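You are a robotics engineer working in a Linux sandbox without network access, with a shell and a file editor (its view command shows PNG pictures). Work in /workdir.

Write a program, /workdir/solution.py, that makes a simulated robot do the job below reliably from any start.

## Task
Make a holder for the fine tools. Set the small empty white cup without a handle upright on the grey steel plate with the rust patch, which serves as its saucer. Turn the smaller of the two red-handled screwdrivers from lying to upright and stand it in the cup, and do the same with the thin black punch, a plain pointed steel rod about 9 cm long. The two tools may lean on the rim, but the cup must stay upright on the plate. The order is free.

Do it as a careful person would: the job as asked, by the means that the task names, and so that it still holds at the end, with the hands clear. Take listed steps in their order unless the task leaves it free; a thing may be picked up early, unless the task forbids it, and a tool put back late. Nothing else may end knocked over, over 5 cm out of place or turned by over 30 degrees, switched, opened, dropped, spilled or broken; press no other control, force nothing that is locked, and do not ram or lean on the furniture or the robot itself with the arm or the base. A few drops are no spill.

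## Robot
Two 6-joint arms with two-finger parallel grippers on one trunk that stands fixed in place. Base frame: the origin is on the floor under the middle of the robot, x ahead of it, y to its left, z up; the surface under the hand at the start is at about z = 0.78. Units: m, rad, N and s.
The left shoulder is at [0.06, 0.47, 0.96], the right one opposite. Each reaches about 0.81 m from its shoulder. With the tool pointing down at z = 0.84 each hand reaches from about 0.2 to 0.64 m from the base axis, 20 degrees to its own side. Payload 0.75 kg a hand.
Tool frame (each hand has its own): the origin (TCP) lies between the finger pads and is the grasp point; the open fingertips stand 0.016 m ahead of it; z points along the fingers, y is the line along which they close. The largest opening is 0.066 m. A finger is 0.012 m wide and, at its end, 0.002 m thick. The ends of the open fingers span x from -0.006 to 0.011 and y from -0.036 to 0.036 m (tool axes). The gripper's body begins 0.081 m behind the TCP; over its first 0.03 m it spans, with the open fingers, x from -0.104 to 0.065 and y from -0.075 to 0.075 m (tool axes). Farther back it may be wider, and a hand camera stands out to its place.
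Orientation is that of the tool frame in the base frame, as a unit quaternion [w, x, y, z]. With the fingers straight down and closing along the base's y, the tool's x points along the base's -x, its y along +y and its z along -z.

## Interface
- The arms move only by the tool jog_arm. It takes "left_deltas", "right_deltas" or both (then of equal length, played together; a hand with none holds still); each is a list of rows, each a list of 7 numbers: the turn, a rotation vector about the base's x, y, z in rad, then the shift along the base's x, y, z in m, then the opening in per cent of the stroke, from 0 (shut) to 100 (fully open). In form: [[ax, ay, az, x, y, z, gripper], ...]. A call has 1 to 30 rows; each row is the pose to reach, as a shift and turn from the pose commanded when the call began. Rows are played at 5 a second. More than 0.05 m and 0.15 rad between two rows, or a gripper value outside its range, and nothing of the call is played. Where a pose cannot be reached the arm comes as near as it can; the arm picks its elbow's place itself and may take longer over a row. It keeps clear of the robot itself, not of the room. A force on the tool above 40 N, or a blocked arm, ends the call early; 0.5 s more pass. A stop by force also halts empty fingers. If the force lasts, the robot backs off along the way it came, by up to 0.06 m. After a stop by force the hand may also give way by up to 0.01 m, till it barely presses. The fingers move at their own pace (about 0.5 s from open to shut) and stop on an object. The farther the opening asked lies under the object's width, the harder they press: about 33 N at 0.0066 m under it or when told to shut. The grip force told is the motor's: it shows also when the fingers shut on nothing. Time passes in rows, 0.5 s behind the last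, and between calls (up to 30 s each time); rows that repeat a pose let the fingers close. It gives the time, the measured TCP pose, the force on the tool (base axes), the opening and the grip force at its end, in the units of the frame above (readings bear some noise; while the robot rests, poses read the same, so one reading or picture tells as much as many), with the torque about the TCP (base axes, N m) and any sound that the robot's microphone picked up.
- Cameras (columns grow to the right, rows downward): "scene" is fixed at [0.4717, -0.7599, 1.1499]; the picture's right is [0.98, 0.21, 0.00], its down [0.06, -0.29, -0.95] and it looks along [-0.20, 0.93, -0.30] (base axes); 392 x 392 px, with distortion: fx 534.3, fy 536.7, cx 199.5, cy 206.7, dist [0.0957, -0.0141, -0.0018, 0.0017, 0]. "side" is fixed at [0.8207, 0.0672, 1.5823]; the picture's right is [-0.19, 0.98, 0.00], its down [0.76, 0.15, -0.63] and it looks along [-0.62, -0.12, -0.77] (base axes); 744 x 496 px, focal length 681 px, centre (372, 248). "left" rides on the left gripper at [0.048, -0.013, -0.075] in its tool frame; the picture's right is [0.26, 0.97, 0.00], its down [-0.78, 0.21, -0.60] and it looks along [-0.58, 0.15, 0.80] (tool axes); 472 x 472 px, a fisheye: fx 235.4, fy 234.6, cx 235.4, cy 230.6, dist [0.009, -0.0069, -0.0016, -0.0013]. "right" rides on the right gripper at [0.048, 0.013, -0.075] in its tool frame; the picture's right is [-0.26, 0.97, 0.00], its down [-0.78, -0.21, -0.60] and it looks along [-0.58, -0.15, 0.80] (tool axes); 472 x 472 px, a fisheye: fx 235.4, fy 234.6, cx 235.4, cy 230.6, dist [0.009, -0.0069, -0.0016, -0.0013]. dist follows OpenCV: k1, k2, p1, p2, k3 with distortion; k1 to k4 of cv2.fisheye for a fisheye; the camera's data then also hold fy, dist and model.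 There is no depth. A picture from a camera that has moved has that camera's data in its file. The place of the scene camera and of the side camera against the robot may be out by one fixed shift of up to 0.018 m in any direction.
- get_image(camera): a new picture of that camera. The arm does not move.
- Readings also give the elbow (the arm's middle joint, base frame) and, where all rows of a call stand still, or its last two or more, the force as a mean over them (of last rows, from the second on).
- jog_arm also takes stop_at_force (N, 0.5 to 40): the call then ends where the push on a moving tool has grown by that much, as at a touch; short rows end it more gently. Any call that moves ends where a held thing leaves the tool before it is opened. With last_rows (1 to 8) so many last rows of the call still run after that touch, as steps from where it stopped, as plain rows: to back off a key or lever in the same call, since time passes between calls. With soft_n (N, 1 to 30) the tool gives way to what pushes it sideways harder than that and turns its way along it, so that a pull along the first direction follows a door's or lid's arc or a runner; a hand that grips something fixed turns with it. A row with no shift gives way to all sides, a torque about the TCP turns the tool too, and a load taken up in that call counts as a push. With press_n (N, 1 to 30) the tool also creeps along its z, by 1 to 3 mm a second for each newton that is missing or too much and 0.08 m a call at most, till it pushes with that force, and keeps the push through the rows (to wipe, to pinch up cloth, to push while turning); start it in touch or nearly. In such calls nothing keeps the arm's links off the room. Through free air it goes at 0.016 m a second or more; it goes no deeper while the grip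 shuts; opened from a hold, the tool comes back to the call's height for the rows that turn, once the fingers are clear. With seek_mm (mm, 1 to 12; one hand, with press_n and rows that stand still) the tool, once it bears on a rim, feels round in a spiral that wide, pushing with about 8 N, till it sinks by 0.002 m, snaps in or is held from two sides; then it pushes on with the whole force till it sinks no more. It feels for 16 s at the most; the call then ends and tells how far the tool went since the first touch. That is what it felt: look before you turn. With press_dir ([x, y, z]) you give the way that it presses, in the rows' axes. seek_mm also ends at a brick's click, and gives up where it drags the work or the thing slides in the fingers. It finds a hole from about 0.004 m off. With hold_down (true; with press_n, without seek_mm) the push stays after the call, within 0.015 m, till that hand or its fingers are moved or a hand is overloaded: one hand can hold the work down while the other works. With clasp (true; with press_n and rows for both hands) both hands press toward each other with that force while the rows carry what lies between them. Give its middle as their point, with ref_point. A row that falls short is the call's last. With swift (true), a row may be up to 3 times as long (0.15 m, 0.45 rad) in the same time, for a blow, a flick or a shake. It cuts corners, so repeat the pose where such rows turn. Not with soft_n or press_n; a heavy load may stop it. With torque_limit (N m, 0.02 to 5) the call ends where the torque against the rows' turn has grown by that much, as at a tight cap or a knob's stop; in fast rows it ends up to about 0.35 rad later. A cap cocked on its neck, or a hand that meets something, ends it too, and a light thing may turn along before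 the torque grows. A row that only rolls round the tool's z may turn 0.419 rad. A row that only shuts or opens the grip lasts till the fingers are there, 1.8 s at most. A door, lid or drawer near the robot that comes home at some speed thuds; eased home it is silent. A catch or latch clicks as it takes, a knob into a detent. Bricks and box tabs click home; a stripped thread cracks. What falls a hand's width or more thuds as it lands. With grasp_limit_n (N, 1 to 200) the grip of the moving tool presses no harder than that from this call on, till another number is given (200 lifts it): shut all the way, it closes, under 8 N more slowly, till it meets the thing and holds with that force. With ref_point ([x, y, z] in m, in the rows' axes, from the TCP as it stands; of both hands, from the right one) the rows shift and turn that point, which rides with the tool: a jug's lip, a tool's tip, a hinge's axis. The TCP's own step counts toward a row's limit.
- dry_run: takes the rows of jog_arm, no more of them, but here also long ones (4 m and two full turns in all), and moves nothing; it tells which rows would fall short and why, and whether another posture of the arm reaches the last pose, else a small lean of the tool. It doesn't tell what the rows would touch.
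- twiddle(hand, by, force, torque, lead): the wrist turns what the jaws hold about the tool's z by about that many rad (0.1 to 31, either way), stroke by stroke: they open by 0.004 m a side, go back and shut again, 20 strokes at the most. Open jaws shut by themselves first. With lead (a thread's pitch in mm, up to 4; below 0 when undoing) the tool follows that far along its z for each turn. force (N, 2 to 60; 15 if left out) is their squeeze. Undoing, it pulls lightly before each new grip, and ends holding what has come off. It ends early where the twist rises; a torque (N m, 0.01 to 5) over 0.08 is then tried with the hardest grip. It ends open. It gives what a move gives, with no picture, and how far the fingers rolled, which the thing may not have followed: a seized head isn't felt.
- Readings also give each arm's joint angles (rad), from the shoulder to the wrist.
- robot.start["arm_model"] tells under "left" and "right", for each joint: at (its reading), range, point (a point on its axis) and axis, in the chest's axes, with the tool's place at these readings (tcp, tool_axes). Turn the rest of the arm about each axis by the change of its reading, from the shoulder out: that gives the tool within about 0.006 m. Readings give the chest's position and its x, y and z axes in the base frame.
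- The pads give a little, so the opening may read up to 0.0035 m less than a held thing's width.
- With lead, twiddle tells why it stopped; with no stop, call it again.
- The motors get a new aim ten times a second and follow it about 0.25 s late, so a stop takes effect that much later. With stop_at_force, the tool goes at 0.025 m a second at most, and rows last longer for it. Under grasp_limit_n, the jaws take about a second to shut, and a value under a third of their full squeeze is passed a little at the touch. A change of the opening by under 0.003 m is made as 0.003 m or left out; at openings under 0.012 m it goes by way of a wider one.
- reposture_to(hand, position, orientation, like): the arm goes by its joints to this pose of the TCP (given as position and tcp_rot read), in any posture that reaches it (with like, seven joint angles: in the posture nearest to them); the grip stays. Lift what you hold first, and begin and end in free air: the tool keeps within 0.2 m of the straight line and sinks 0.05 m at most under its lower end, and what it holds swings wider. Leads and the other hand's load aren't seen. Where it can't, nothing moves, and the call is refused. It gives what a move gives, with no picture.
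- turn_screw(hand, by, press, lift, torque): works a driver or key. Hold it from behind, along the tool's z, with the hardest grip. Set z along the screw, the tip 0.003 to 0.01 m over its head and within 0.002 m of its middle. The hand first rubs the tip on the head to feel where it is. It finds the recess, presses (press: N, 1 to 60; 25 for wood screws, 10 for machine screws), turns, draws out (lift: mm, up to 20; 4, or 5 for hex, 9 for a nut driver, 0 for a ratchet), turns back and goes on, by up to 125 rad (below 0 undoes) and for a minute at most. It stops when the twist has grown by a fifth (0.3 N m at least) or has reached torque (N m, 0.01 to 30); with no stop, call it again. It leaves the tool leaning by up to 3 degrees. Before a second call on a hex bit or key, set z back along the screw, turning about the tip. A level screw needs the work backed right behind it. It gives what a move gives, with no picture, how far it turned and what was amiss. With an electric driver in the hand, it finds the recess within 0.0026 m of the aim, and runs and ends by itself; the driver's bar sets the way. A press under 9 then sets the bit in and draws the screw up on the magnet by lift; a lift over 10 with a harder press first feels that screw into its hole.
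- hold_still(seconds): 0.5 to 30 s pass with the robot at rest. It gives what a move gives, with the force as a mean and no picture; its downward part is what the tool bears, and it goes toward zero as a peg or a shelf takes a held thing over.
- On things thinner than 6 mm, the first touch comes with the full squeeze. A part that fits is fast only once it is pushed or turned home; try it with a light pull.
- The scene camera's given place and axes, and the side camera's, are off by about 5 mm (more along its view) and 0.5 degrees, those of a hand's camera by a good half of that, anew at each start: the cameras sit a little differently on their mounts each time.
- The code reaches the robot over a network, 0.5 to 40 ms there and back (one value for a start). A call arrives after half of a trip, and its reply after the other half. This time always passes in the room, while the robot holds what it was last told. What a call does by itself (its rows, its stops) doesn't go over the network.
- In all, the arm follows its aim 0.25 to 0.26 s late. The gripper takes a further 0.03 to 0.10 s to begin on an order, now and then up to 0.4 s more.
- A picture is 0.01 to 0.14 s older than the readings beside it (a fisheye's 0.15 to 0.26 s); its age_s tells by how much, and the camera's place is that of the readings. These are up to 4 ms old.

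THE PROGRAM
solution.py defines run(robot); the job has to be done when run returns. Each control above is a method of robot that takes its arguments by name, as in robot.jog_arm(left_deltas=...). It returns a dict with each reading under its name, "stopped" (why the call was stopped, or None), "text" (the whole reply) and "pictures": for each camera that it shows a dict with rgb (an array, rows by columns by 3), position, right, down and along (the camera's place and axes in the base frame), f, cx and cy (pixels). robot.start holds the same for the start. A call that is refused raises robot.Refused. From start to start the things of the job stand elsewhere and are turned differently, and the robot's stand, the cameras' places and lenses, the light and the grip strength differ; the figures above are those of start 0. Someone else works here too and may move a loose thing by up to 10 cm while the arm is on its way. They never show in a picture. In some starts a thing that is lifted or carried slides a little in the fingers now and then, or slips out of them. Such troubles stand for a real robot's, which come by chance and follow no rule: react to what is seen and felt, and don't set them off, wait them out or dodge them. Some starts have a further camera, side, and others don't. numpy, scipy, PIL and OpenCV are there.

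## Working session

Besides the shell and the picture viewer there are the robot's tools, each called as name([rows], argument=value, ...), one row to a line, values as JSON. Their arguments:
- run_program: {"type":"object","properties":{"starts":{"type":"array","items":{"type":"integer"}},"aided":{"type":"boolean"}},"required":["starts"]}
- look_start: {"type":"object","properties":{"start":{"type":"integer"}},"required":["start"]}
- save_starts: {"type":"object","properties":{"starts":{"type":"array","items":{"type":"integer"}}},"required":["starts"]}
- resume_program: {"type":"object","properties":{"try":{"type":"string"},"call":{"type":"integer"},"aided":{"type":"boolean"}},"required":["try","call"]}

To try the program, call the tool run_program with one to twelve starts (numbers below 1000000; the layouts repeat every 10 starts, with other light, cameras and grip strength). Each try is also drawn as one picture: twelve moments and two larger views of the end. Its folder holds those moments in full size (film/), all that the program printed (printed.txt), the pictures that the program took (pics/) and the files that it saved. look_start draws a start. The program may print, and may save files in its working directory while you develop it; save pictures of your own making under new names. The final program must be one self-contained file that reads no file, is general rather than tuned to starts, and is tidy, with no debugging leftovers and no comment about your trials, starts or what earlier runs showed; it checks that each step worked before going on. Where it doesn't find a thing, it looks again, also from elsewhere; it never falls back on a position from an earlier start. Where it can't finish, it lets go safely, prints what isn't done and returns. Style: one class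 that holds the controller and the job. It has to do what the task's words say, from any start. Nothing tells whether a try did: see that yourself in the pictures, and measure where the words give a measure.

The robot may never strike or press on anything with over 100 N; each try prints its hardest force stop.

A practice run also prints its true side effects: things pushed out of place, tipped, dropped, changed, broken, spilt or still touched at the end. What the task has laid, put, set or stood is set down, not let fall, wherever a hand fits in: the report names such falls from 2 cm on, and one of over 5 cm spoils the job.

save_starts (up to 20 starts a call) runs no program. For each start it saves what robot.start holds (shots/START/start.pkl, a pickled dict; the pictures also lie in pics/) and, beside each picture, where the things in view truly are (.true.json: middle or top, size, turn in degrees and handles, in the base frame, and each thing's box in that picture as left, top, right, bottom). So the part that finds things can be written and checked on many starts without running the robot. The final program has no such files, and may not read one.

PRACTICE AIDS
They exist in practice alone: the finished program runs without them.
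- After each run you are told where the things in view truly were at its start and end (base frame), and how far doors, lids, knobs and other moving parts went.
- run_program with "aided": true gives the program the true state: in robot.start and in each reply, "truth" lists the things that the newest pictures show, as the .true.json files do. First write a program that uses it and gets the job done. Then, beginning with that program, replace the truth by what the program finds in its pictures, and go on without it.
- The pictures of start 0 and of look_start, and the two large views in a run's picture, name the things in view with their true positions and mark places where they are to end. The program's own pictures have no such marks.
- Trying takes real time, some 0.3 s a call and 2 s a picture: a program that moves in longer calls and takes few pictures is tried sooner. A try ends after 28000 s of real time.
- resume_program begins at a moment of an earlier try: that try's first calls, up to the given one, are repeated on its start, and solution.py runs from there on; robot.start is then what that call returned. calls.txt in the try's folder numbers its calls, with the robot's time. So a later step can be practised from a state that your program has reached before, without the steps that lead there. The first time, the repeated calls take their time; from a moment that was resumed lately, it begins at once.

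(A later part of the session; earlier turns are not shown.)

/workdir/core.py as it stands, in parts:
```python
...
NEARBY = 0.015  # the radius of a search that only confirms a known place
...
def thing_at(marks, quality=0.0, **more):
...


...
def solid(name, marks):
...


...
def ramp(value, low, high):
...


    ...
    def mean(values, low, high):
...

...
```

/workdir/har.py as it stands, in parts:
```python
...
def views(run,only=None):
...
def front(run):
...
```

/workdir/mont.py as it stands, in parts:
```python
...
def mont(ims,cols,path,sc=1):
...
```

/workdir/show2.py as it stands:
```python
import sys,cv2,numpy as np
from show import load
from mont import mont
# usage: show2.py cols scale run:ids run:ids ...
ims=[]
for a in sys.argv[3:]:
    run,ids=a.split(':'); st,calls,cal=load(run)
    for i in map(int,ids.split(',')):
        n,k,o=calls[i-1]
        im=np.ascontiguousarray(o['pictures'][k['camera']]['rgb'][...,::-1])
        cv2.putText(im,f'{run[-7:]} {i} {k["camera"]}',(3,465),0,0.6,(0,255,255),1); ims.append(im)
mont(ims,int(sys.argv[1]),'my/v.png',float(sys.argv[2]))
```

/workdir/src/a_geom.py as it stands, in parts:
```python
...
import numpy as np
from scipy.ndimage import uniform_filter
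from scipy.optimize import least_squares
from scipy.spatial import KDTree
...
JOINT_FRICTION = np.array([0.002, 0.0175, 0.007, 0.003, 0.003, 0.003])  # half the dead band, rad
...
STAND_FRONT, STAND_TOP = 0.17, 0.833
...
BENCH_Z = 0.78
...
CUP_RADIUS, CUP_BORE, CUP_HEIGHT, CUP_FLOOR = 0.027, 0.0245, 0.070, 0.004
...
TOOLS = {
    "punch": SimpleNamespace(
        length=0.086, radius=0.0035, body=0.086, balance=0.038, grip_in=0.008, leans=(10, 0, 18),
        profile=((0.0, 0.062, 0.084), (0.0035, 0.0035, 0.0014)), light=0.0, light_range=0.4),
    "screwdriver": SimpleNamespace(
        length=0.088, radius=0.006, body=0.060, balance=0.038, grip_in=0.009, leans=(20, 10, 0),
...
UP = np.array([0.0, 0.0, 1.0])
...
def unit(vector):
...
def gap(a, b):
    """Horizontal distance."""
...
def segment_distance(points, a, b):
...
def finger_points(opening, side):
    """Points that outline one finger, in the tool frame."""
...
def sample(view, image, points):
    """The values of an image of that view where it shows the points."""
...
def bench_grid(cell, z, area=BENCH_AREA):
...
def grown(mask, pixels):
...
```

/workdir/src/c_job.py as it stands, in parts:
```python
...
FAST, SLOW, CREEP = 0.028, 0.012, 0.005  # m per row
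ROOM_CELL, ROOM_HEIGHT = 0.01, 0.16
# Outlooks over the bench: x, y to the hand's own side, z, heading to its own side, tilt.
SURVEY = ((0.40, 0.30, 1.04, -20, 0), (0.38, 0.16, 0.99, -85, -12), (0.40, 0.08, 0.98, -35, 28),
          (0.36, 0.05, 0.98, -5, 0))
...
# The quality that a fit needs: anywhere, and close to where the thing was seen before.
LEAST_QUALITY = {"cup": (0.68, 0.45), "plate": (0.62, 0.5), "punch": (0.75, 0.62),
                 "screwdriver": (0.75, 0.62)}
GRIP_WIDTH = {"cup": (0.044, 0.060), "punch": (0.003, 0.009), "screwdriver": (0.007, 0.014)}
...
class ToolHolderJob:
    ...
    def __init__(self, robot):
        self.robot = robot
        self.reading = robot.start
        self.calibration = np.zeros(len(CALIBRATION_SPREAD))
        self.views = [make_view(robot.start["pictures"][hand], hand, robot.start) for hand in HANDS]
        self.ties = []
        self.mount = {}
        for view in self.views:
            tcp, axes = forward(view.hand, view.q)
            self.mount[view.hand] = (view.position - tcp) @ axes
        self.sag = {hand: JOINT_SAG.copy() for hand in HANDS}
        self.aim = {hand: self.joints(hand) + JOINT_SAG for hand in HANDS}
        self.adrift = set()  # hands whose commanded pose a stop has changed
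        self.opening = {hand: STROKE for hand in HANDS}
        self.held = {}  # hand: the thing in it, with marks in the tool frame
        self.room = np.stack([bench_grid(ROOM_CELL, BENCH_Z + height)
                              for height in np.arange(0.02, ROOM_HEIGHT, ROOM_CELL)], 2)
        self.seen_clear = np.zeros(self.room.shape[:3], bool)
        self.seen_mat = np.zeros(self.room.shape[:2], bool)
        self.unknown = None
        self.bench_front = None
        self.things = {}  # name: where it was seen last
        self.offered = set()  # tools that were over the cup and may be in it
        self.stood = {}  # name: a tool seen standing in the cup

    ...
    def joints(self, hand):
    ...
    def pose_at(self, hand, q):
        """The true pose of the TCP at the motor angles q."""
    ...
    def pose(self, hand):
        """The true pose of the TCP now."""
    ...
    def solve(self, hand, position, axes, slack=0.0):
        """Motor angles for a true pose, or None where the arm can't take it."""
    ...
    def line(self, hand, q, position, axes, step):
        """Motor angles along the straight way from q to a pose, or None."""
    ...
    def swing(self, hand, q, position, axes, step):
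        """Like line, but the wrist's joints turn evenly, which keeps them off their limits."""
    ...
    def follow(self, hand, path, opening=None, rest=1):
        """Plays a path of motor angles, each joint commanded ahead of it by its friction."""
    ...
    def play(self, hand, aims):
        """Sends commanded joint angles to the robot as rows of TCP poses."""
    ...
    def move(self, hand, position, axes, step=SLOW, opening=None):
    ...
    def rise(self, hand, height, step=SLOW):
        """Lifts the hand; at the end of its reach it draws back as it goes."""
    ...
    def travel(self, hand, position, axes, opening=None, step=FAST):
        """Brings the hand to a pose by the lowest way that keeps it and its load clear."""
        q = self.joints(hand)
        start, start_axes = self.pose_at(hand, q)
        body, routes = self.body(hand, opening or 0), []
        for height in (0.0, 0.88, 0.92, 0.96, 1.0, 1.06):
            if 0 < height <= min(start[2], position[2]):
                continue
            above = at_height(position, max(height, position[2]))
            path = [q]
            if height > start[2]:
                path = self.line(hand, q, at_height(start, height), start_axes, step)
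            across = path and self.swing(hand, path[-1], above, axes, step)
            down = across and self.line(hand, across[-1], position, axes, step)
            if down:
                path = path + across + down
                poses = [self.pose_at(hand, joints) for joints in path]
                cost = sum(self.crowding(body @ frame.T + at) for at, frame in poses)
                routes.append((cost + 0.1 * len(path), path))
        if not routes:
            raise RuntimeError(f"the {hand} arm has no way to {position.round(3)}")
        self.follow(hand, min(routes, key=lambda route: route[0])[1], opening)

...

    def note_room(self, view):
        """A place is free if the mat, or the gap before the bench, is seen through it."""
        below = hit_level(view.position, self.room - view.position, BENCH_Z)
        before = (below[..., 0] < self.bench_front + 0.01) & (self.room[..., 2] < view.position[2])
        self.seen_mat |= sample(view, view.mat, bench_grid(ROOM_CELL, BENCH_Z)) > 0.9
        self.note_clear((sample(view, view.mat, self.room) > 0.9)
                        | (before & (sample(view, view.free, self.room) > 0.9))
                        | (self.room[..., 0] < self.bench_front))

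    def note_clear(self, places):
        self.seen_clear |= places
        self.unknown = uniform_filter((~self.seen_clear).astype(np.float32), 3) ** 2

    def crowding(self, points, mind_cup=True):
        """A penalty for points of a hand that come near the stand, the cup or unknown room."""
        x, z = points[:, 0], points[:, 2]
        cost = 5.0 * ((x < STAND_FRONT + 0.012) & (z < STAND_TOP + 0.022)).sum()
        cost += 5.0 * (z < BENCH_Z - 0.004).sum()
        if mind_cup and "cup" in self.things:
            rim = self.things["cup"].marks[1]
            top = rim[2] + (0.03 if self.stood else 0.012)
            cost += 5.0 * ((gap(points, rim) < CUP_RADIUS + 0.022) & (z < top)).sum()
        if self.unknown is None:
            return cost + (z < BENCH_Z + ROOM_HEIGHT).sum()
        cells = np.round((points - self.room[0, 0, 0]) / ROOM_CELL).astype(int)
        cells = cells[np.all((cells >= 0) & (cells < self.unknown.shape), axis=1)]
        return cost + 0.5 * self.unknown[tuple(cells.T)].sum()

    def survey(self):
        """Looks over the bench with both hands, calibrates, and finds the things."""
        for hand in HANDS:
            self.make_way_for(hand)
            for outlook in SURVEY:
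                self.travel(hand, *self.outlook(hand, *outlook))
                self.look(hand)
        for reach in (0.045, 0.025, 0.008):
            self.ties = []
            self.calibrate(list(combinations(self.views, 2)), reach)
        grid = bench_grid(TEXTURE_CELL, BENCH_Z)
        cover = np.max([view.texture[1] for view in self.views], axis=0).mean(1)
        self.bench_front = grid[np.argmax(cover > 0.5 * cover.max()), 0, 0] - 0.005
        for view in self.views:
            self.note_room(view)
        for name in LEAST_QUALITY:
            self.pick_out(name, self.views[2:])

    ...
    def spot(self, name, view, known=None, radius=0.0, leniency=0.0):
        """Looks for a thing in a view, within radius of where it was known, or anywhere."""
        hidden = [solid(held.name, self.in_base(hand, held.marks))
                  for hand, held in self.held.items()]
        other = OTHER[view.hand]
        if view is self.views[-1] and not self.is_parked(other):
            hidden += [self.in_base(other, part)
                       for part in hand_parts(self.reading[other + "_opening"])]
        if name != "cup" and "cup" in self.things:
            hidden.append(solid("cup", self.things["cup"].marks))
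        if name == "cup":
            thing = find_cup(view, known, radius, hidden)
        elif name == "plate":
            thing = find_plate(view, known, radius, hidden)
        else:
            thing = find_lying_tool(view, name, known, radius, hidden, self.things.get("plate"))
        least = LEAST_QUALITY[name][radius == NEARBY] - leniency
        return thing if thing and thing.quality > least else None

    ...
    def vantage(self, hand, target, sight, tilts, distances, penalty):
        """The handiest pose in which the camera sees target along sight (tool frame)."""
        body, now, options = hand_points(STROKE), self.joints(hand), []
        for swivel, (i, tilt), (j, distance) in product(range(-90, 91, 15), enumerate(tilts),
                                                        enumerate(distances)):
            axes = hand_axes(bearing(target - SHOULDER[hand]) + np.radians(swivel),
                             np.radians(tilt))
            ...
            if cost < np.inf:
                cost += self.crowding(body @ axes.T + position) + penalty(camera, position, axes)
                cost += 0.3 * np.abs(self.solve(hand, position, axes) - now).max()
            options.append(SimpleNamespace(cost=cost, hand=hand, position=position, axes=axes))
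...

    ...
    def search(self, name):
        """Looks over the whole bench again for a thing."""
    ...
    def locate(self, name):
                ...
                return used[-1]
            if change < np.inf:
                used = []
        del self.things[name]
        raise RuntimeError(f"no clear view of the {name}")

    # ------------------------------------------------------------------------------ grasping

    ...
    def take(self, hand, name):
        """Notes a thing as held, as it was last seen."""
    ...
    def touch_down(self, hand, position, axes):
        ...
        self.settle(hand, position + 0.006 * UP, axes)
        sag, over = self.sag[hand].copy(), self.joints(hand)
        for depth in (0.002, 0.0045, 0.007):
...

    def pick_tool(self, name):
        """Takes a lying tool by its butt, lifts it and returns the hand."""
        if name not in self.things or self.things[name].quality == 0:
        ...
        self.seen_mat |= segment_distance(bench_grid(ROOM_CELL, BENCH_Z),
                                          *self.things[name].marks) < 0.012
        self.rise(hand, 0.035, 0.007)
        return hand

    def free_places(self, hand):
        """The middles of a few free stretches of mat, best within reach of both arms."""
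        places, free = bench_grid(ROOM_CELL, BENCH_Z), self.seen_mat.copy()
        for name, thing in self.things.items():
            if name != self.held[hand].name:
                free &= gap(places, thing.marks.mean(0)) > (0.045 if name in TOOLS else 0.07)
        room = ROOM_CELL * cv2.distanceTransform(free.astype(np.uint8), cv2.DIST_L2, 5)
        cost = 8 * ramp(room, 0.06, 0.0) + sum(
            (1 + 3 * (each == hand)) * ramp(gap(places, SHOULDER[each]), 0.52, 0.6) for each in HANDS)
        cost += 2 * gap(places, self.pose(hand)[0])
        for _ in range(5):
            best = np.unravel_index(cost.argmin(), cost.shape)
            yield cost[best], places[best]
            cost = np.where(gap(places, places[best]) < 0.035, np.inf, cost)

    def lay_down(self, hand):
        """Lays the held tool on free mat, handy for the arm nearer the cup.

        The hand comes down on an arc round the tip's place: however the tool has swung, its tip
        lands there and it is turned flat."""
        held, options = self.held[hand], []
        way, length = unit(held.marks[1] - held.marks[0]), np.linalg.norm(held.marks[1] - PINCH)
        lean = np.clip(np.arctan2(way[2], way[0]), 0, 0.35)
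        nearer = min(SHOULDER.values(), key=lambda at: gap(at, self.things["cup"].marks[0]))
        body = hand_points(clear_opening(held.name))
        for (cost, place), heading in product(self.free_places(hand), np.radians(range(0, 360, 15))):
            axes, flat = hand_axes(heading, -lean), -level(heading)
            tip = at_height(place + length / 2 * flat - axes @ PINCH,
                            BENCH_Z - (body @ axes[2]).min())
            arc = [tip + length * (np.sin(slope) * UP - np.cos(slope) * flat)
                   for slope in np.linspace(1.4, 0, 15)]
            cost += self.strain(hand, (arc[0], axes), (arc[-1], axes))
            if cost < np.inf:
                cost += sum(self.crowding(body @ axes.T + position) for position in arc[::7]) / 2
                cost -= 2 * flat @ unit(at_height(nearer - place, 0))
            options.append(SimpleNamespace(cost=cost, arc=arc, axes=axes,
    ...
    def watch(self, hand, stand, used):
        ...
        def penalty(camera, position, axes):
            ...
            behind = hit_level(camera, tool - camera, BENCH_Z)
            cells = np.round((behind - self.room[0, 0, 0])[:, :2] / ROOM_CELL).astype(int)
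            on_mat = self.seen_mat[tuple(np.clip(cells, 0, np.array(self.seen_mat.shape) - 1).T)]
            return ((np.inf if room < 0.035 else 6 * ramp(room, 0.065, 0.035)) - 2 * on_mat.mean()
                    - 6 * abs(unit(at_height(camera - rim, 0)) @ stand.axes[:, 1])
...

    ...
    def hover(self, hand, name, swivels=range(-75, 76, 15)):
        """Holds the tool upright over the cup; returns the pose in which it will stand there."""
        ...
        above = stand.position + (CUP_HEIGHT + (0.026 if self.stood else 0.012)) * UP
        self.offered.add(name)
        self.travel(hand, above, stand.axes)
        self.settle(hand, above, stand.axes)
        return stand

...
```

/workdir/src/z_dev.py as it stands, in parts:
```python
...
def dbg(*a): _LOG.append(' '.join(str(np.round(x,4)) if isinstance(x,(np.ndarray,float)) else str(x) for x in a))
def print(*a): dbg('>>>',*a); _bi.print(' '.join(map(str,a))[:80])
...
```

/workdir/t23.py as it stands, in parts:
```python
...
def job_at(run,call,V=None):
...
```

View /workdir/my/v.png

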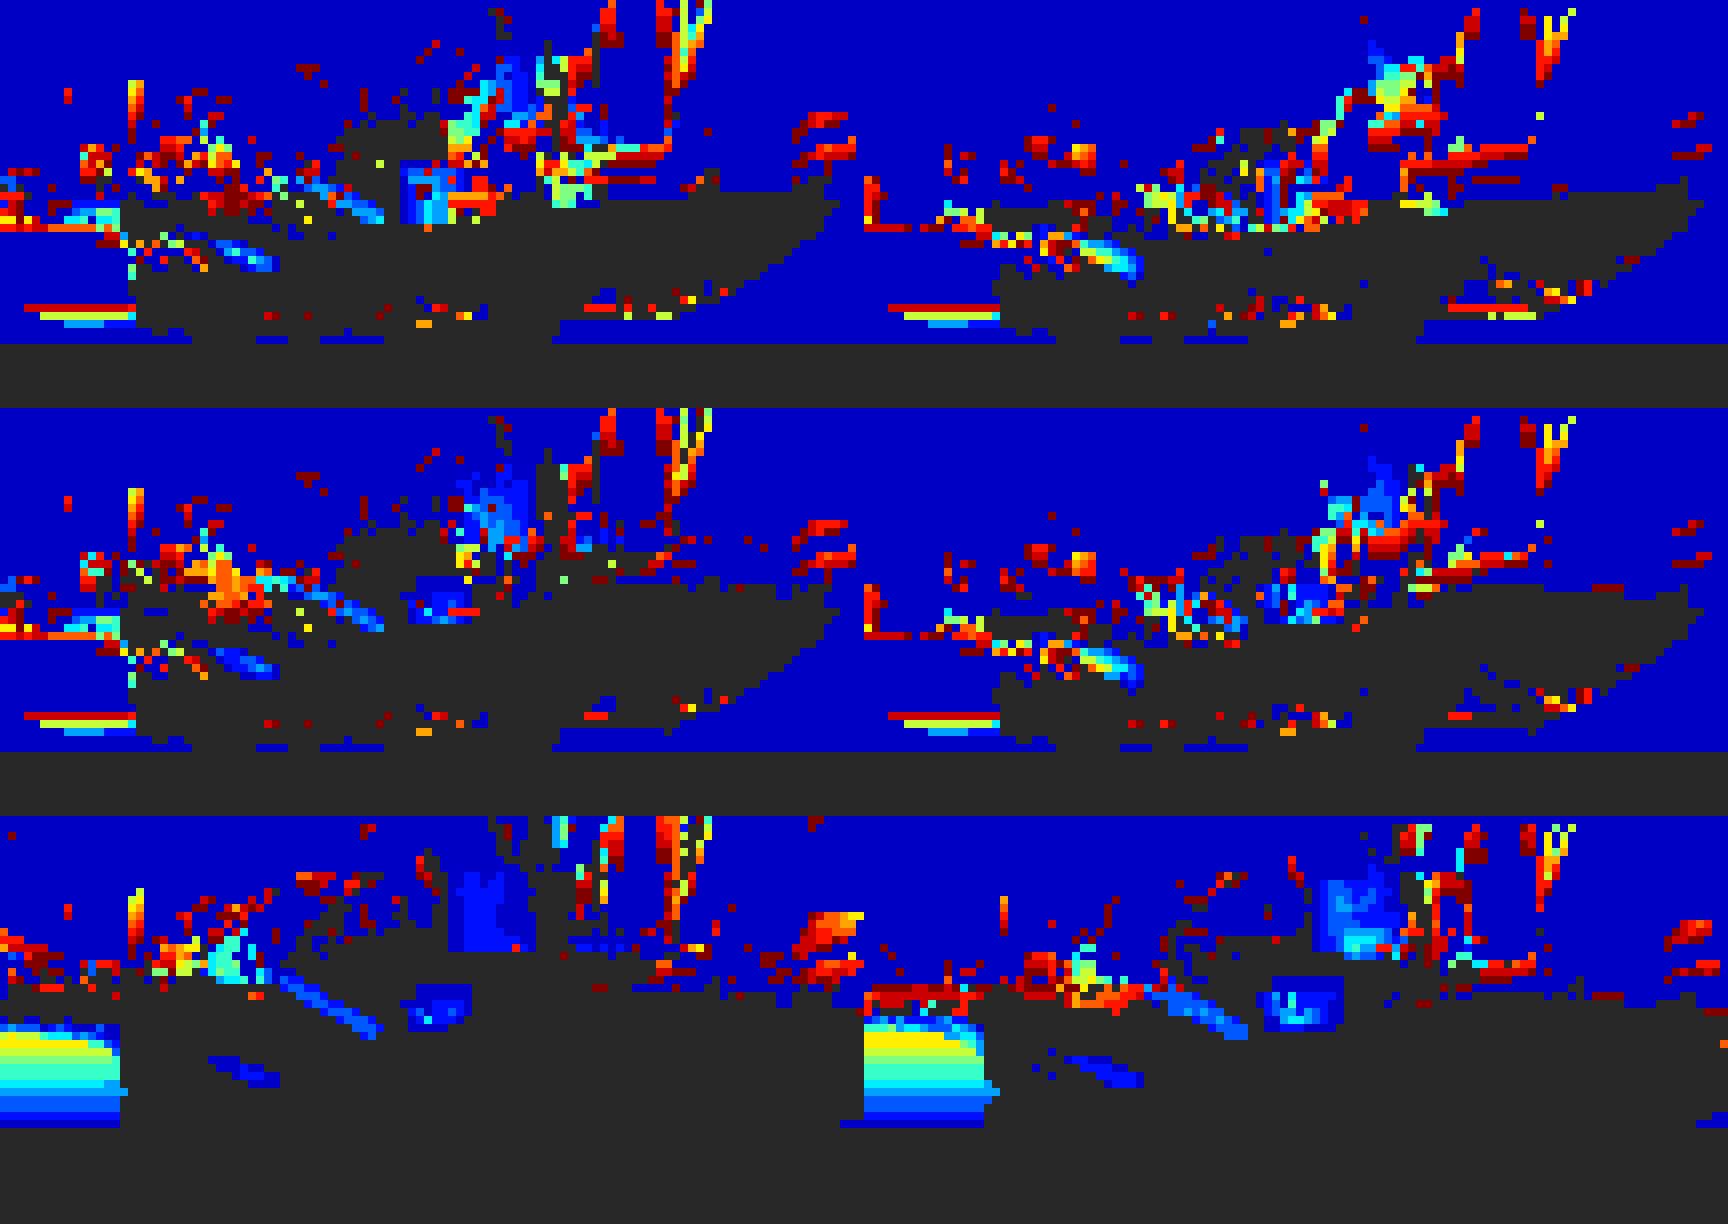

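```bash
cd /workdir && cat > t24.py <<'E'
# qualities of NEARBY / wide fits in the logs, split by agreement with truth
import sys,os,re,numpy as np
from collections import defaultdict
D=defaultdict(list)
for run in sorted(os.listdir('runs')):
    if not run.startswith(tuple(sys.argv[1:])): continue
    L=open(f'runs/{run}/dbg.txt').read().split('\n')
    for i,l in enumerate(L):
        m=re.match(r'(\d+) update (\w+) (\S+) truth (\[.*\])',l)
        if not m: continue
        t=np.array(eval(m.group(4)))
        for x in L[i-2:i]:
            if 'find_' in x and '(' in x and 'held' not in x:
                q,mk=eval(x[x.index('('):]); ok=np.linalg.norm((np.mean(mk,0)-t)[:2])<0.018
                D[(m.group(2),'near' if '0.015]' in x else 'wide',bool(ok))].append((q,run[4:]+':'+m.group(1)))
for k in sorted(D):
    v=sorted(D[k],reverse=not k[2]); print(k,len(v),'median',v[len(v)//2][0],v[:6])
E
python3 t24.py 008 009
```

```text
('cup', 'near', False) 1 median 0.96 [(0.96, 'start6:22')]
('cup', 'near', True) 271 median 0.86 [(0.3, 'start0:389'), (0.31, 'start0:311'), (0.34, 'start0:555'), (0.36, 'start0:347'), (0.36, 'start0:429'), (0.39, 'start8:57')]
('cup', 'wide', False) 1 median 0.96 [(0.96, 'start6:22')]
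('cup', 'wide', True) 274 median 0.86 [(0.3, 'start0:389'), (0.31, 'start0:311'), (0.34, 'start0:555'), (0.36, 'start0:347'), (0.36, 'start0:429'), (0.39, 'start8:57')]
('plate', 'near', True) 78 median 0.93 [(0.1, 'start0:20'), (0.71, 'start6:20'), (0.85, 'start6:142'), (0.85, 'start6:46'), (0.85, 'start6:66'), (0.86, 'start6:109')]
('plate', 'wide', True) 76 median 0.93 [(0.54, 'start6:20'), (0.76, 'start6:40'), (0.78, 'start8:32'), (0.78, 'start8:32'), (0.8, 'start6:32'), (0.81, 'start8:20')]
('punch', 'near', False) 55 median 0.07 [(0.75, 'start0:498'), (0.64, 'start0:382'), (0.61, 'start0:453'), (0.61, 'start0:410'), (0.59, 'start0:320'), (0.59, 'start0:257')]
('punch', 'near', True) 96 median 0.95 [(-1.3, 'start6:75'), (-1.07, 'start6:79'), (-0.89, 'start6:77'), (0.32, 'start0:91'), (0.69, 'start6:80'), (0.74, 'start8:75')]
('punch', 'wide', False) 56 median 0.43 [(0.77, 'start0:176'), (0.75, 'start6:94'), (0.71, 'start0:498'), (0.65, 'start0:503'), (0.64, 'start0:387'), (0.6, 'start0:174')]
('punch', 'wide', True) 95 median 0.83 [(0.61, 'start6:91'), (0.67, 'start6:85'), (0.71, 'start6:57'), (0.72, 'start2:72'), (0.72, 'start8:85'), (0.74, 'start8:187')]
('screwdriver', 'near', False) 3 median -1.15 [(-1.14, 'start12:82'), (-1.15, 'start12:80'), (-1.15, 'start12:77')]
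('screwdriver', 'near', True) 48 median 0.92 [(0.8, 'start0:444'), (0.83, 'start0:290'), (0.83, 'start0:362'), (0.86, 'start0:326'), (0.87, 'start0:404'), (0.87, 'start0:460')]
('screwdriver', 'wide', False) 1 median -0.14 [(-0.14, 'start12:80')]
('screwdriver', 'wide', True) 50 median 0.74 [(0.44, 'start12:77'), (0.64, 'start0:460'), (0.65, 'start6:111'), (0.66, 'start0:368'), (0.67, 'start0:259'), (0.67, 'start0:302')]
```

```bash
cd /workdir && for r in 009_start6 008_start8 009_start12; do echo $r; grep -E "update (punch|screwdriver|plate)" -B2 runs/$r/dbg.txt | grep -v "^--" | paste - - - | sed 's/find_lying_tool//g; s/  */ /g' | awk '{print $3,$12,$19,$20,$21,$22,$24,$25}' | head -12; done; grep -B3 "^20 update plate" runs/009_start0/dbg.txt runs/008_start0/dbg.txt | cut -c1-200; python3 show2.py 4 1 009_start6:22,66,80 008_start8:75 009_start12:77,80,82 009_start0:20
```

```text
009_start6
(0.9, 0.788]]) -0.186, 0.784]    
(0.93, 0.788]]) -0.186, 0.784]    
(0.85, 0.788]]) -0.186, 0.784]    
(0.96, (0.96, 49 update punch 0.0012 [0.293, 0.114,
(0.96, (0.78, 52 update punch 0.0003 [0.293, 0.114,
(0.94, (0.71, 57 update punch 0.0046 [0.29, 0.112,
(0.85, 0.788]]) -0.186, 0.784]    
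(0.05, (0.78, 78 update punch 0.0975 [0.277, 0.149,
(0.69, (0.78, 80 update punch 0.0085 [0.277, 0.149,
(0.79, (0.79, 82 update punch 0.0007 [0.277, 0.149,
(0.84, (0.67, 85 update punch 0.0006 [0.277, 0.149,
(0.8, (0.61, 91 update punch 0.0012 [0.277, 0.148,
008_start8
(0.93, 0.788]]) -0.176, 0.784]    
(0.97, 0.788]]) -0.176, 0.784]    
(0.9, 0.788]]) -0.176, 0.784]    
(0.85, (0.87, 40 update punch 0.001 [0.317, -0.003,
(0.9, (0.75, 43 update punch 0.0003 [0.317, -0.003,
(0.93, (0.75, 48 update punch 0.0028 [0.318, -0.001,
(0.9, 0.788]]) -0.176, 0.784]    
(0.74, (0.84, 75 update punch 0.0197 [0.345, 0.02,
(0.87, (0.88, 77 update punch 0.0003 [0.345, 0.02,
(0.89, (0.75, 80 update punch 0.0001 [0.345, 0.02,
(0.92, (0.72, 85 update punch 0.0015 [0.345, 0.021,
(0.87, 0.788]]) -0.176, 0.784]    
009_start12
(0.93, 0.788]]) -0.092, 0.784]    
(0.98, 0.788]]) -0.092, 0.784]    
(0.96, 0.788]]) -0.092, 0.784]    
(0.92, 0.788]]) -0.092, 0.784]    
(0.96, (0.96, 44 update punch 0.0006 [0.332, 0.008,
(0.96, (0.82, 47 update punch 0.0005 [0.332, 0.008,
(0.97, (0.75, 54 update punch 0.0013 [0.332, 0.009,
(0.93, 0.788]]) -0.092, 0.784]    
(-1.15, (0.44, 77 update screwdriver inf [0.382, 0.264,
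(-1.15, (-0.14, 80 update screwdriver inf [0.365, 0.267,
(-1.14, (0.94, 82 update screwdriver 0.0789 [0.365, 0.267,
(0.92, (0.92, 84 update screwdriver 0.0004 [0.365, 0.267,
runs/009_start0/dbg.txt-20 update cup 0.0011 truth [0.462, -0.246, 0.815]
runs/009_start0/dbg.txt-      find_plate [0.015] (0.1, [[0.4732, -0.0825, 0.788]])
runs/009_start0/dbg.txt-      find_plate [0.15] None
runs/009_start0/dbg.txt:20 update plate inf truth [0.465, -0.08, 0.784]
--
runs/008_start0/dbg.txt-20 update cup 0.0007 truth [0.462, -0.246, 0.815]
runs/008_start0/dbg.txt-      find_plate [0.015] (0.92, [[0.4635, -0.0709, 0.788]])
runs/008_start0/dbg.txt-      find_plate [0.15] (0.92, [[0.4635, -0.0709, 0.788]])
runs/008_start0/dbg.txt:20 update plate 0.0022 truth [0.465, -0.08, 0.784]
```

View /workdir/my/v.png

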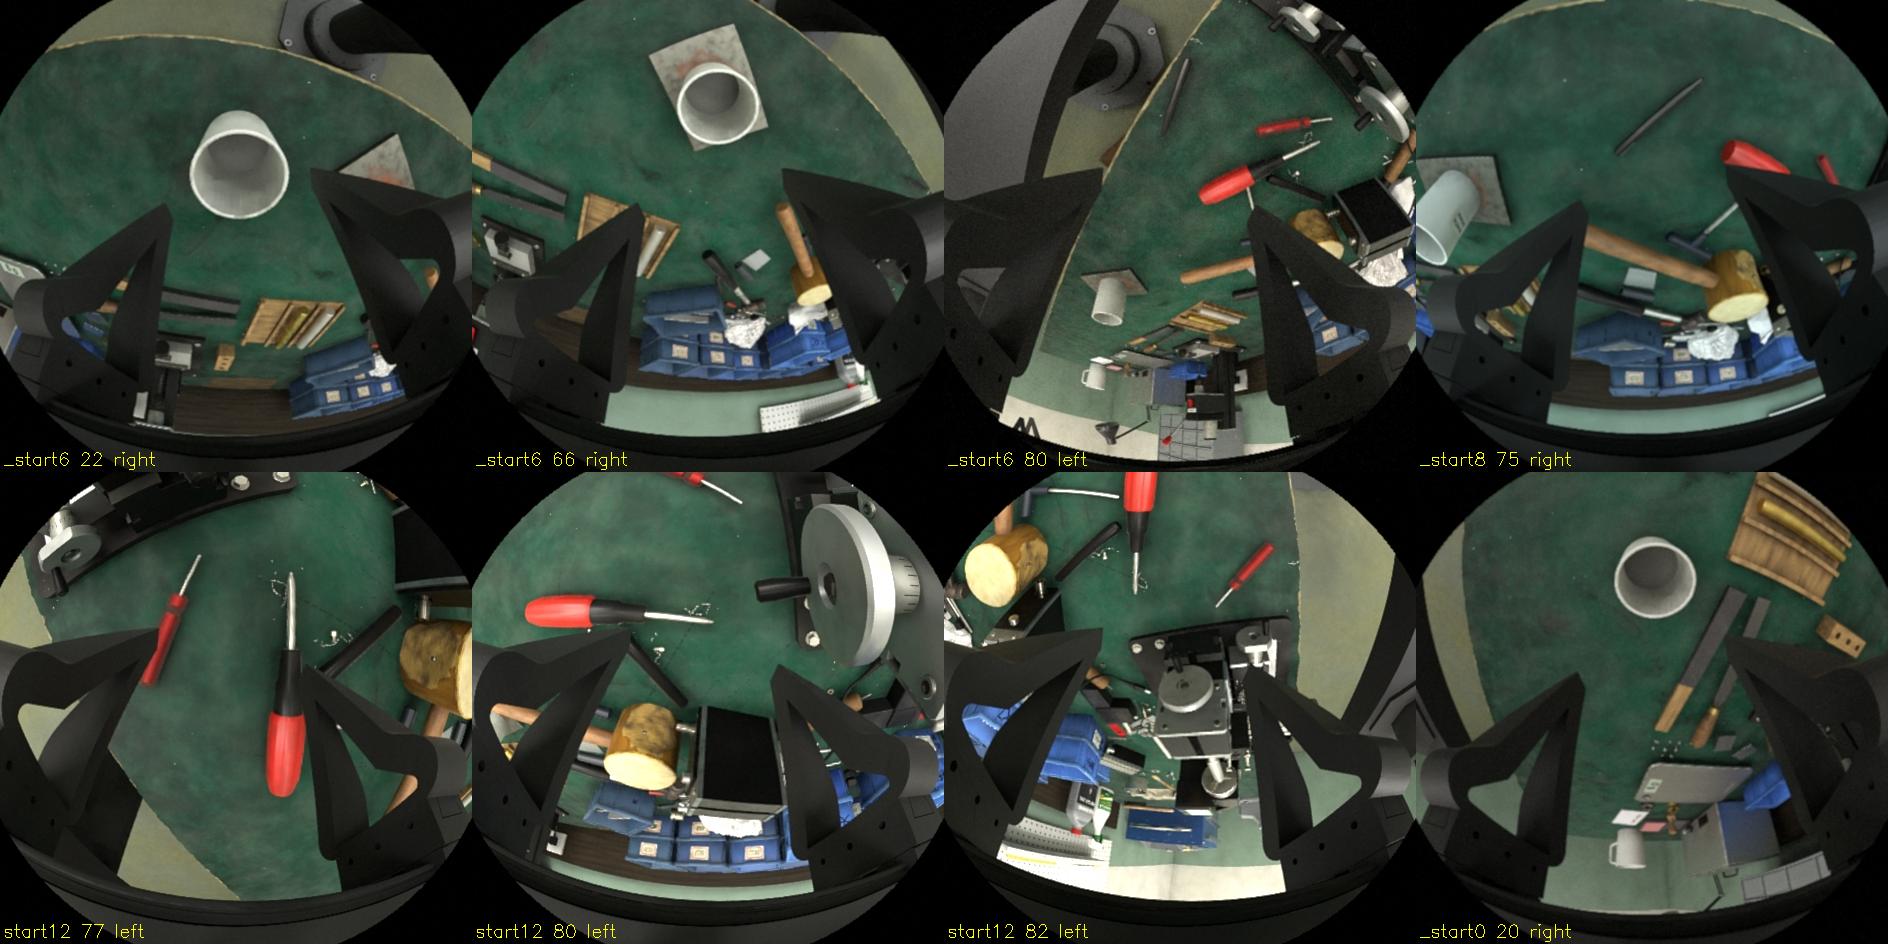

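```bash
cd /workdir && cp -r src src_009 && python3 - <<'E'
p='/workdir/src/a_geom.py'; s=open(p).read()
s=s.replace('from scipy.ndimage import uniform_filter\n','from scipy.ndimage import minimum_filter, uniform_filter\n')
open(p,'w').write(s)

p='/workdir/src/c_job.py'; s=open(p).read()
def rep(a,b):
    global s
    assert s.count(a)==1,(s.count(a),a)
    s=s.replace(a,b)
def between(a,b,new):
    global s
    i=s.index(a); j=s.index(b,i); s=s[:i]+new+s[j:]
rep('''"punch": (0.75, 0.62),
                 "screwdriver": (0.75, 0.62)}''','''"punch": (0.75, 0.7),
                 "screwdriver": (0.7, 0.62)}''')
rep('''        self.unknown = None
''','''        self.unknown = np.ones(self.seen_clear.shape)
''')
rep('''        self.offered = set()''','''        self.mistaken = {name: [] for name in TOOLS}  # solids of things that only looked like a tool
        self.offered = set()''')
between('    def note_room(','    def survey(','''    def note_room(self, view):
        """A place is free if the mat is seen through it, or under it along the bench's front."""
        x = self.room[..., 0] - self.bench_front
        self.seen_mat |= sample(view, view.mat, bench_grid(ROOM_CELL, BENCH_Z)) > 0.9
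        strip = grown(self.seen_mat[np.abs(x[:, 0, 0] - 0.03).argmin()][None], -1)[..., None]
        self.note_clear((sample(view, grown(view.mat > 0, -1).astype(np.float32), self.room) > 0.9)
                        | (x < 0) | ((x < 0.06) & strip))

    def note_clear(self, places):
        self.seen_clear |= places
        self.unknown = uniform_filter((~self.seen_clear).astype(np.float32), 3) ** 2

    def cells(self, points):
        """Indices of the room's nearest cells."""
        cells = np.round((points - self.room[0, 0, 0]) / ROOM_CELL).astype(int)
        return tuple(np.moveaxis(np.clip(cells, 0, np.array(self.unknown.shape) - 1), -1, 0))

    def crowding(self, points, mind_cup=True):
        """A penalty for points of a hand that come near the stand, the cup or unknown room."""
        x, z = points[..., 0], points[..., 2]
        struck = ((x < STAND_FRONT + 0.012) & (z < STAND_TOP + 0.022)) | (z < BENCH_Z - 0.004)
        if mind_cup and "cup" in self.things:
            rim = self.things["cup"].marks[1]
            top = rim[2] + (0.03 if self.stood else 0.012)
            struck |= (gap(points, rim) < CUP_RADIUS + 0.022) & (z < top)
        unknown = self.unknown[self.cells(points)] * (z < BENCH_Z + ROOM_HEIGHT)
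        return (5.0 * struck + 0.5 * unknown).sum(-1)

    def mat_room(self, but):
        """For each place of the bench, how far the mat is free around it, of all but one thing."""
        places, free = bench_grid(ROOM_CELL, BENCH_Z), self.seen_mat.copy()
        for name, thing in self.things.items():
            if name != but:
                free &= gap(places, thing.marks.mean(0)) > (0.045 if name in TOOLS else 0.06)
        return ROOM_CELL * cv2.distanceTransform(free.astype(np.uint8), cv2.DIST_L2, 5)

''')
rep('''            hidden.append(solid("cup", self.things["cup"].marks))
''','''            hidden.append(solid("cup", self.things["cup"].marks))
        hidden += self.mistaken.get(name, [])
''')
rep('''                cost += self.crowding(body @ axes.T + position) + penalty(camera, position, axes)
''','''                cost += 2 * self.crowding(body @ axes.T + position + MARGIN[:, None]).sum()
                cost += penalty(camera, position, axes)
''')
rep('''ROOM_CELL, ROOM_HEIGHT = 0.01, 0.16
''','''ROOM_CELL, ROOM_HEIGHT = 0.01, 0.16
MARGIN = 0.015 * np.array([[1, 1, -1], [1, -1, -1], [-1, 1, -1], [-1, -1, -1]])
''')
rep('''                cost = sum(self.crowding(body @ frame.T + at) for at, frame in poses)
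                routes.append((cost + 0.1 * len(path), path))''','''                cost = self.crowding(np.array([body @ frame.T + at for at, frame in poses])).sum()
                routes.append((cost + 0.04 * len(path), path))''')
rep('''            if change < np.inf:
                used = []
        del self.things[name]
''','''            if change < np.inf:
                used = []
        marks = self.things.pop(name).marks
        if name in TOOLS:
            self.mistaken[name].append(solid(name, marks))
''')
between('        sag, over = self.sag[hand].copy(), self.joints(hand)','    def pick_tool(','''        sag, over, height = self.sag[hand].copy(), self.joints(hand), np.inf
        for depth in (0.002, 0.0045, 0.007, 0.0095):
            self.move(hand, position - depth * UP, axes, 0.003)
            self.sag[hand] = sag.copy()
            before, height = height, self.pose(hand)[0][2]
            if before - height < 0.001 and height < position[2] + 0.005 - 0.001:
                break
        q, pressing = self.joints(hand), self.aim[hand]
        self.play(hand, [q + sag + 0.5 * np.sign(over - q) * JOINT_FRICTION] * 2)
        if self.pose(hand)[0][2] > height + 0.001:
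            self.play(hand, [pressing] * 2)

'''.replace('0.005 - 0.001','0.004'))
rep('''        """Takes a lying tool by its butt, lifts it and returns the hand."""''','''        """Takes a lying tool by its butt and returns the hand."""''')
rep('''                                          *self.things[name].marks) < 0.012
        self.rise(hand, 0.035, 0.007)
        return hand
''','''                                          *self.things[name].marks) < 0.012
        return hand

    def carry(self, hand, position, axes):
        """Lifts the held tool and brings it to a pose, low over free mat, where a fall does least.

        The direct way is shifted sideways and in height, step by step, as is cheapest overall."""
        held, (start, start_axes) = self.held[hand], self.pose(hand)
        lift = self.line(hand, self.joints(hand), start + 0.03 * UP, start_axes, 0.007)
        direct = lift and self.swing(hand, lift[-1], position, axes, FAST)
        if not direct:
            raise RuntimeError(f"the {hand} arm has no way to carry the {held.name}")
        poses = [self.pose_at(hand, q) for q in lift[-1:] * 6 + direct + direct[-1:] * 7]
        steps = np.arange(-6, 7)[:, None]
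        shifts = 0.02 * steps[:, None] * unit(np.cross(UP, position - start)) + 0.015 * steps * UP
        room, body = self.mat_room(held.name), self.body(hand)
        ends = np.concatenate([held.marks, finger_points(0, 1)])
        totals = [np.where(shifts.any(-1), np.inf, 0.0)]
        for at, frame in poses:
            places = at + shifts
            points = places[:, :, None] + body @ frame.T
            points[..., 2] = np.maximum(points[..., 2], BENCH_Z)
            middle = places + frame @ held.marks.mean(0)
            exposed = ramp(room[self.cells(middle)[:2]], 0.06, 0)
            cost = 4 * self.crowding(points) + 10 * (middle[..., 2] - BENCH_Z) * (1 + 2 * exposed)
            cost += 100 * (places[..., 2] + (ends @ frame[2]).min() < BENCH_Z + 0.022)
            cost += [[100 * (self.solve(hand, place, frame, 0.05) is None) for place in row]
                     for row in places]
            totals.append(minimum_filter(totals[-1], 3) + cost + np.linalg.norm(shifts, axis=-1))
        shift, path = np.zeros(3), direct[-1:]
        for (at, frame), total in zip(poses[::-1], totals[::-1]):
            near = np.linalg.norm(shifts - shift, axis=-1) < 0.027
            shift = shifts[near][total[near].argmin()]
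            q = self.solve(hand, at + shift, frame, 0.05)
            if q is not None and np.abs(q - path[0]).max() > 0.001:
                path.insert(0, q)
        path = np.repeat(lift[-1:] + path + direct[-1:], 2, axis=0)
        self.follow(hand, lift + list(uniform_filter(path, (3, 1), mode="nearest"))[1:])
''')
between('        places, free = bench_grid(ROOM_CELL, BENCH_Z), self.seen_mat.copy()\n        for name, thing in self.things.items():\n            if name != self.held','        cost = 8 * ramp(room','''        places, room = bench_grid(ROOM_CELL, BENCH_Z), self.mat_room(self.held[hand].name)
''')
rep('''            cells = np.round((behind - self.room[0, 0, 0])[:, :2] / ROOM_CELL).astype(int)
            on_mat = self.seen_mat[tuple(np.clip(cells, 0, np.array(self.seen_mat.shape) - 1).T)]
''','''            on_mat = self.seen_mat[self.cells(behind)[:2]]
''')
rep('''        self.offered.add(name)
        self.travel(hand, above, stand.axes)
''','''        if name not in self.offered:
            self.offered.add(name)
            self.carry(hand, above, stand.axes)
        else:
            self.travel(hand, above, stand.axes)
''')
open(p,'w').write(s)
E
./build.sh dev
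cat > t25.py <<'E'
# offline: plan the carry at each tool grasp of a run and plot it
from har import *
from t23 import job_at
import sys,re
ims=[]
for run in sys.argv[1:]:
    L=open(f'runs/{run}/dbg.txt').read().split('\n'); V=views(run); done=set()
    for i,l in enumerate(L):
        m=re.match(r"(\d+) update (punch|screwdriver) 0",l)
        if not m or 'grip' not in L[i-4] or m.group(2) in done: continue
        c,name=int(m.group(1)),m.group(2); done.add(name); hand=re.search(r"'(\w+)'",L[i-4]).group(1)
        j,calls=job_at(run,c,V)
        g=lambda key:(lambda x:eval(x[x.index('('):])[1])([x for x in L[:i] if key in x and '0.015' in x and '(0.' in x][-1])
        j.things={'cup':thing_at(g('find_cup')),name:thing_at(g("find_lying_tool ['"+name)),'plate':thing_at(g('find_plate'),axes=np.eye(3))}
        j.note_clear(gap(j.room,j.things['plate'].marks[0])<0.05)
        j.take(hand,name); j.seen_mat |= segment_distance(bench_grid(ROOM_CELL, BENCH_Z),*j.things[name].marks) < 0.012
        P=[]; j.follow=lambda h,path,*a,**k:P.extend(path); j.settle=lambda *a:None
        t=time.time(); st=j.hover(hand,name); t=time.time()-t
        sc=900; im=np.zeros((51*9,108*9,3),np.uint8)
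        im[:]=cv2.resize(np.where(j.seen_mat[...,None],(40,90,40),(70,70,70)).astype(np.uint8)[:51,:108],None,fx=9,fy=9,interpolation=cv2.INTER_NEAREST)
        px=lambda p:(int((p[1]+0.605)*sc),int((p[0]-0.185)*sc))
        cv2.circle(im,px(j.things['cup'].marks[1]),int(0.027*sc),(255,255,255),1); zs=[]
        for q in P:
            at,R=j.pose_at(hand,q); mk=at+j.held[hand].marks@R.T; low=min(mk[:,2].min(),at[2]-0.016)-BENCH_Z; zs.append(int(low*1000))
            col=cv2.applyColorMap(np.uint8([[min(low*2000,255)]]),cv2.COLORMAP_JET)[0,0].tolist()
            cv2.line(im,px(mk[0]),px(mk[1]),col,1); cv2.circle(im,px(mk[0]),2,col,-1)
        d=np.abs(np.diff(P,axis=0)).max()
        print(run,name,hand,'cpu %.1f'%t,'rows',len(P),'maxdq %.2f'%d,zs[::2]); ims.append(im[::-1,::-1][100:,150:850])
mont(ims,2,'my/v.png',1)
E
python3 t25.py 009_start0 009_start6 009_start11 009_start12
```

```text
009_start0 punch right cpu 0.3 rows 78 maxdq 0.12 [7, 19, 31, 31, 34, 29, 28, 33, 28, 27, 32, 26, 26, 30, 25, 24, 25, 25, 25, 24, 24, 23, 22, 22, 31, 26, 22, 23, 25, 27, 30, 34, 45, 60, 75, 90, 96, 96, 96]
009_start0 screwdriver left cpu 0.3 rows 68 maxdq 0.12 [6, 18, 30, 30, 30, 34, 31, 32, 29, 30, 33, 35, 27, 23, 24, 24, 25, 26, 27, 28, 29, 32, 35, 28, 28, 33, 46, 60, 75, 90, 95, 95, 95, 95]
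009_start6 punch left cpu 0.5 rows 108 maxdq 0.11 [7, 19, 31, 41, 56, 71, 86, 83, 81, 75, 83, 101, 99, 97, 100, 103, 107, 100, 98, 101, 104, 107, 120, 119, 117, 110, 98, 86, 74, 62, 46, 30, 23, 31, 35, 33, 41, 45, 53, 57, 57, 46, 42, 33, 29, 41, 39, 46, 61, 76, 91, 96, 96, 95]
009_start6 screwdriver left cpu 0.3 rows 66 maxdq 0.11 [7, 19, 31, 31, 31, 25, 27, 33, 30, 31, 33, 36, 27, 23, 24, 24, 24, 25, 26, 27, 28, 30, 33, 27, 27, 33, 45, 60, 75, 90, 95, 95, 95]
009_start11 punch right cpu 0.3 rows 80 maxdq 0.12 [5, 17, 29, 39, 34, 29, 32, 27, 27, 32, 27, 27, 32, 27, 26, 31, 26, 26, 29, 29, 28, 28, 27, 26, 25, 24, 24, 23, 24, 25, 27, 30, 34, 46, 61, 76, 91, 96, 96, 96]
009_start11 screwdriver left cpu 0.3 rows 72 maxdq 0.10 [5, 17, 29, 29, 29, 29, 33, 29, 30, 27, 28, 34, 26, 23, 24, 25, 25, 26, 26, 26, 27, 28, 29, 31, 34, 28, 27, 33, 45, 60, 75, 90, 95, 95, 95, 95]
009_start12 punch right cpu 0.2 rows 50 maxdq 0.11 [8, 20, 32, 32, 32, 28, 31, 27, 26, 29, 31, 34, 26, 24, 27, 32, 29, 32, 46, 61, 76, 91, 96, 96, 96]
009_start12 screwdriver left cpu 0.3 rows 72 maxdq 0.12 [8, 20, 32, 32, 35, 30, 31, 26, 26, 31, 27, 25, 27, 28, 28, 29, 29, 29, 28, 28, 38, 34, 30, 31, 33, 26, 24, 28, 33, 45, 60, 75, 90, 95, 95, 95]
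```

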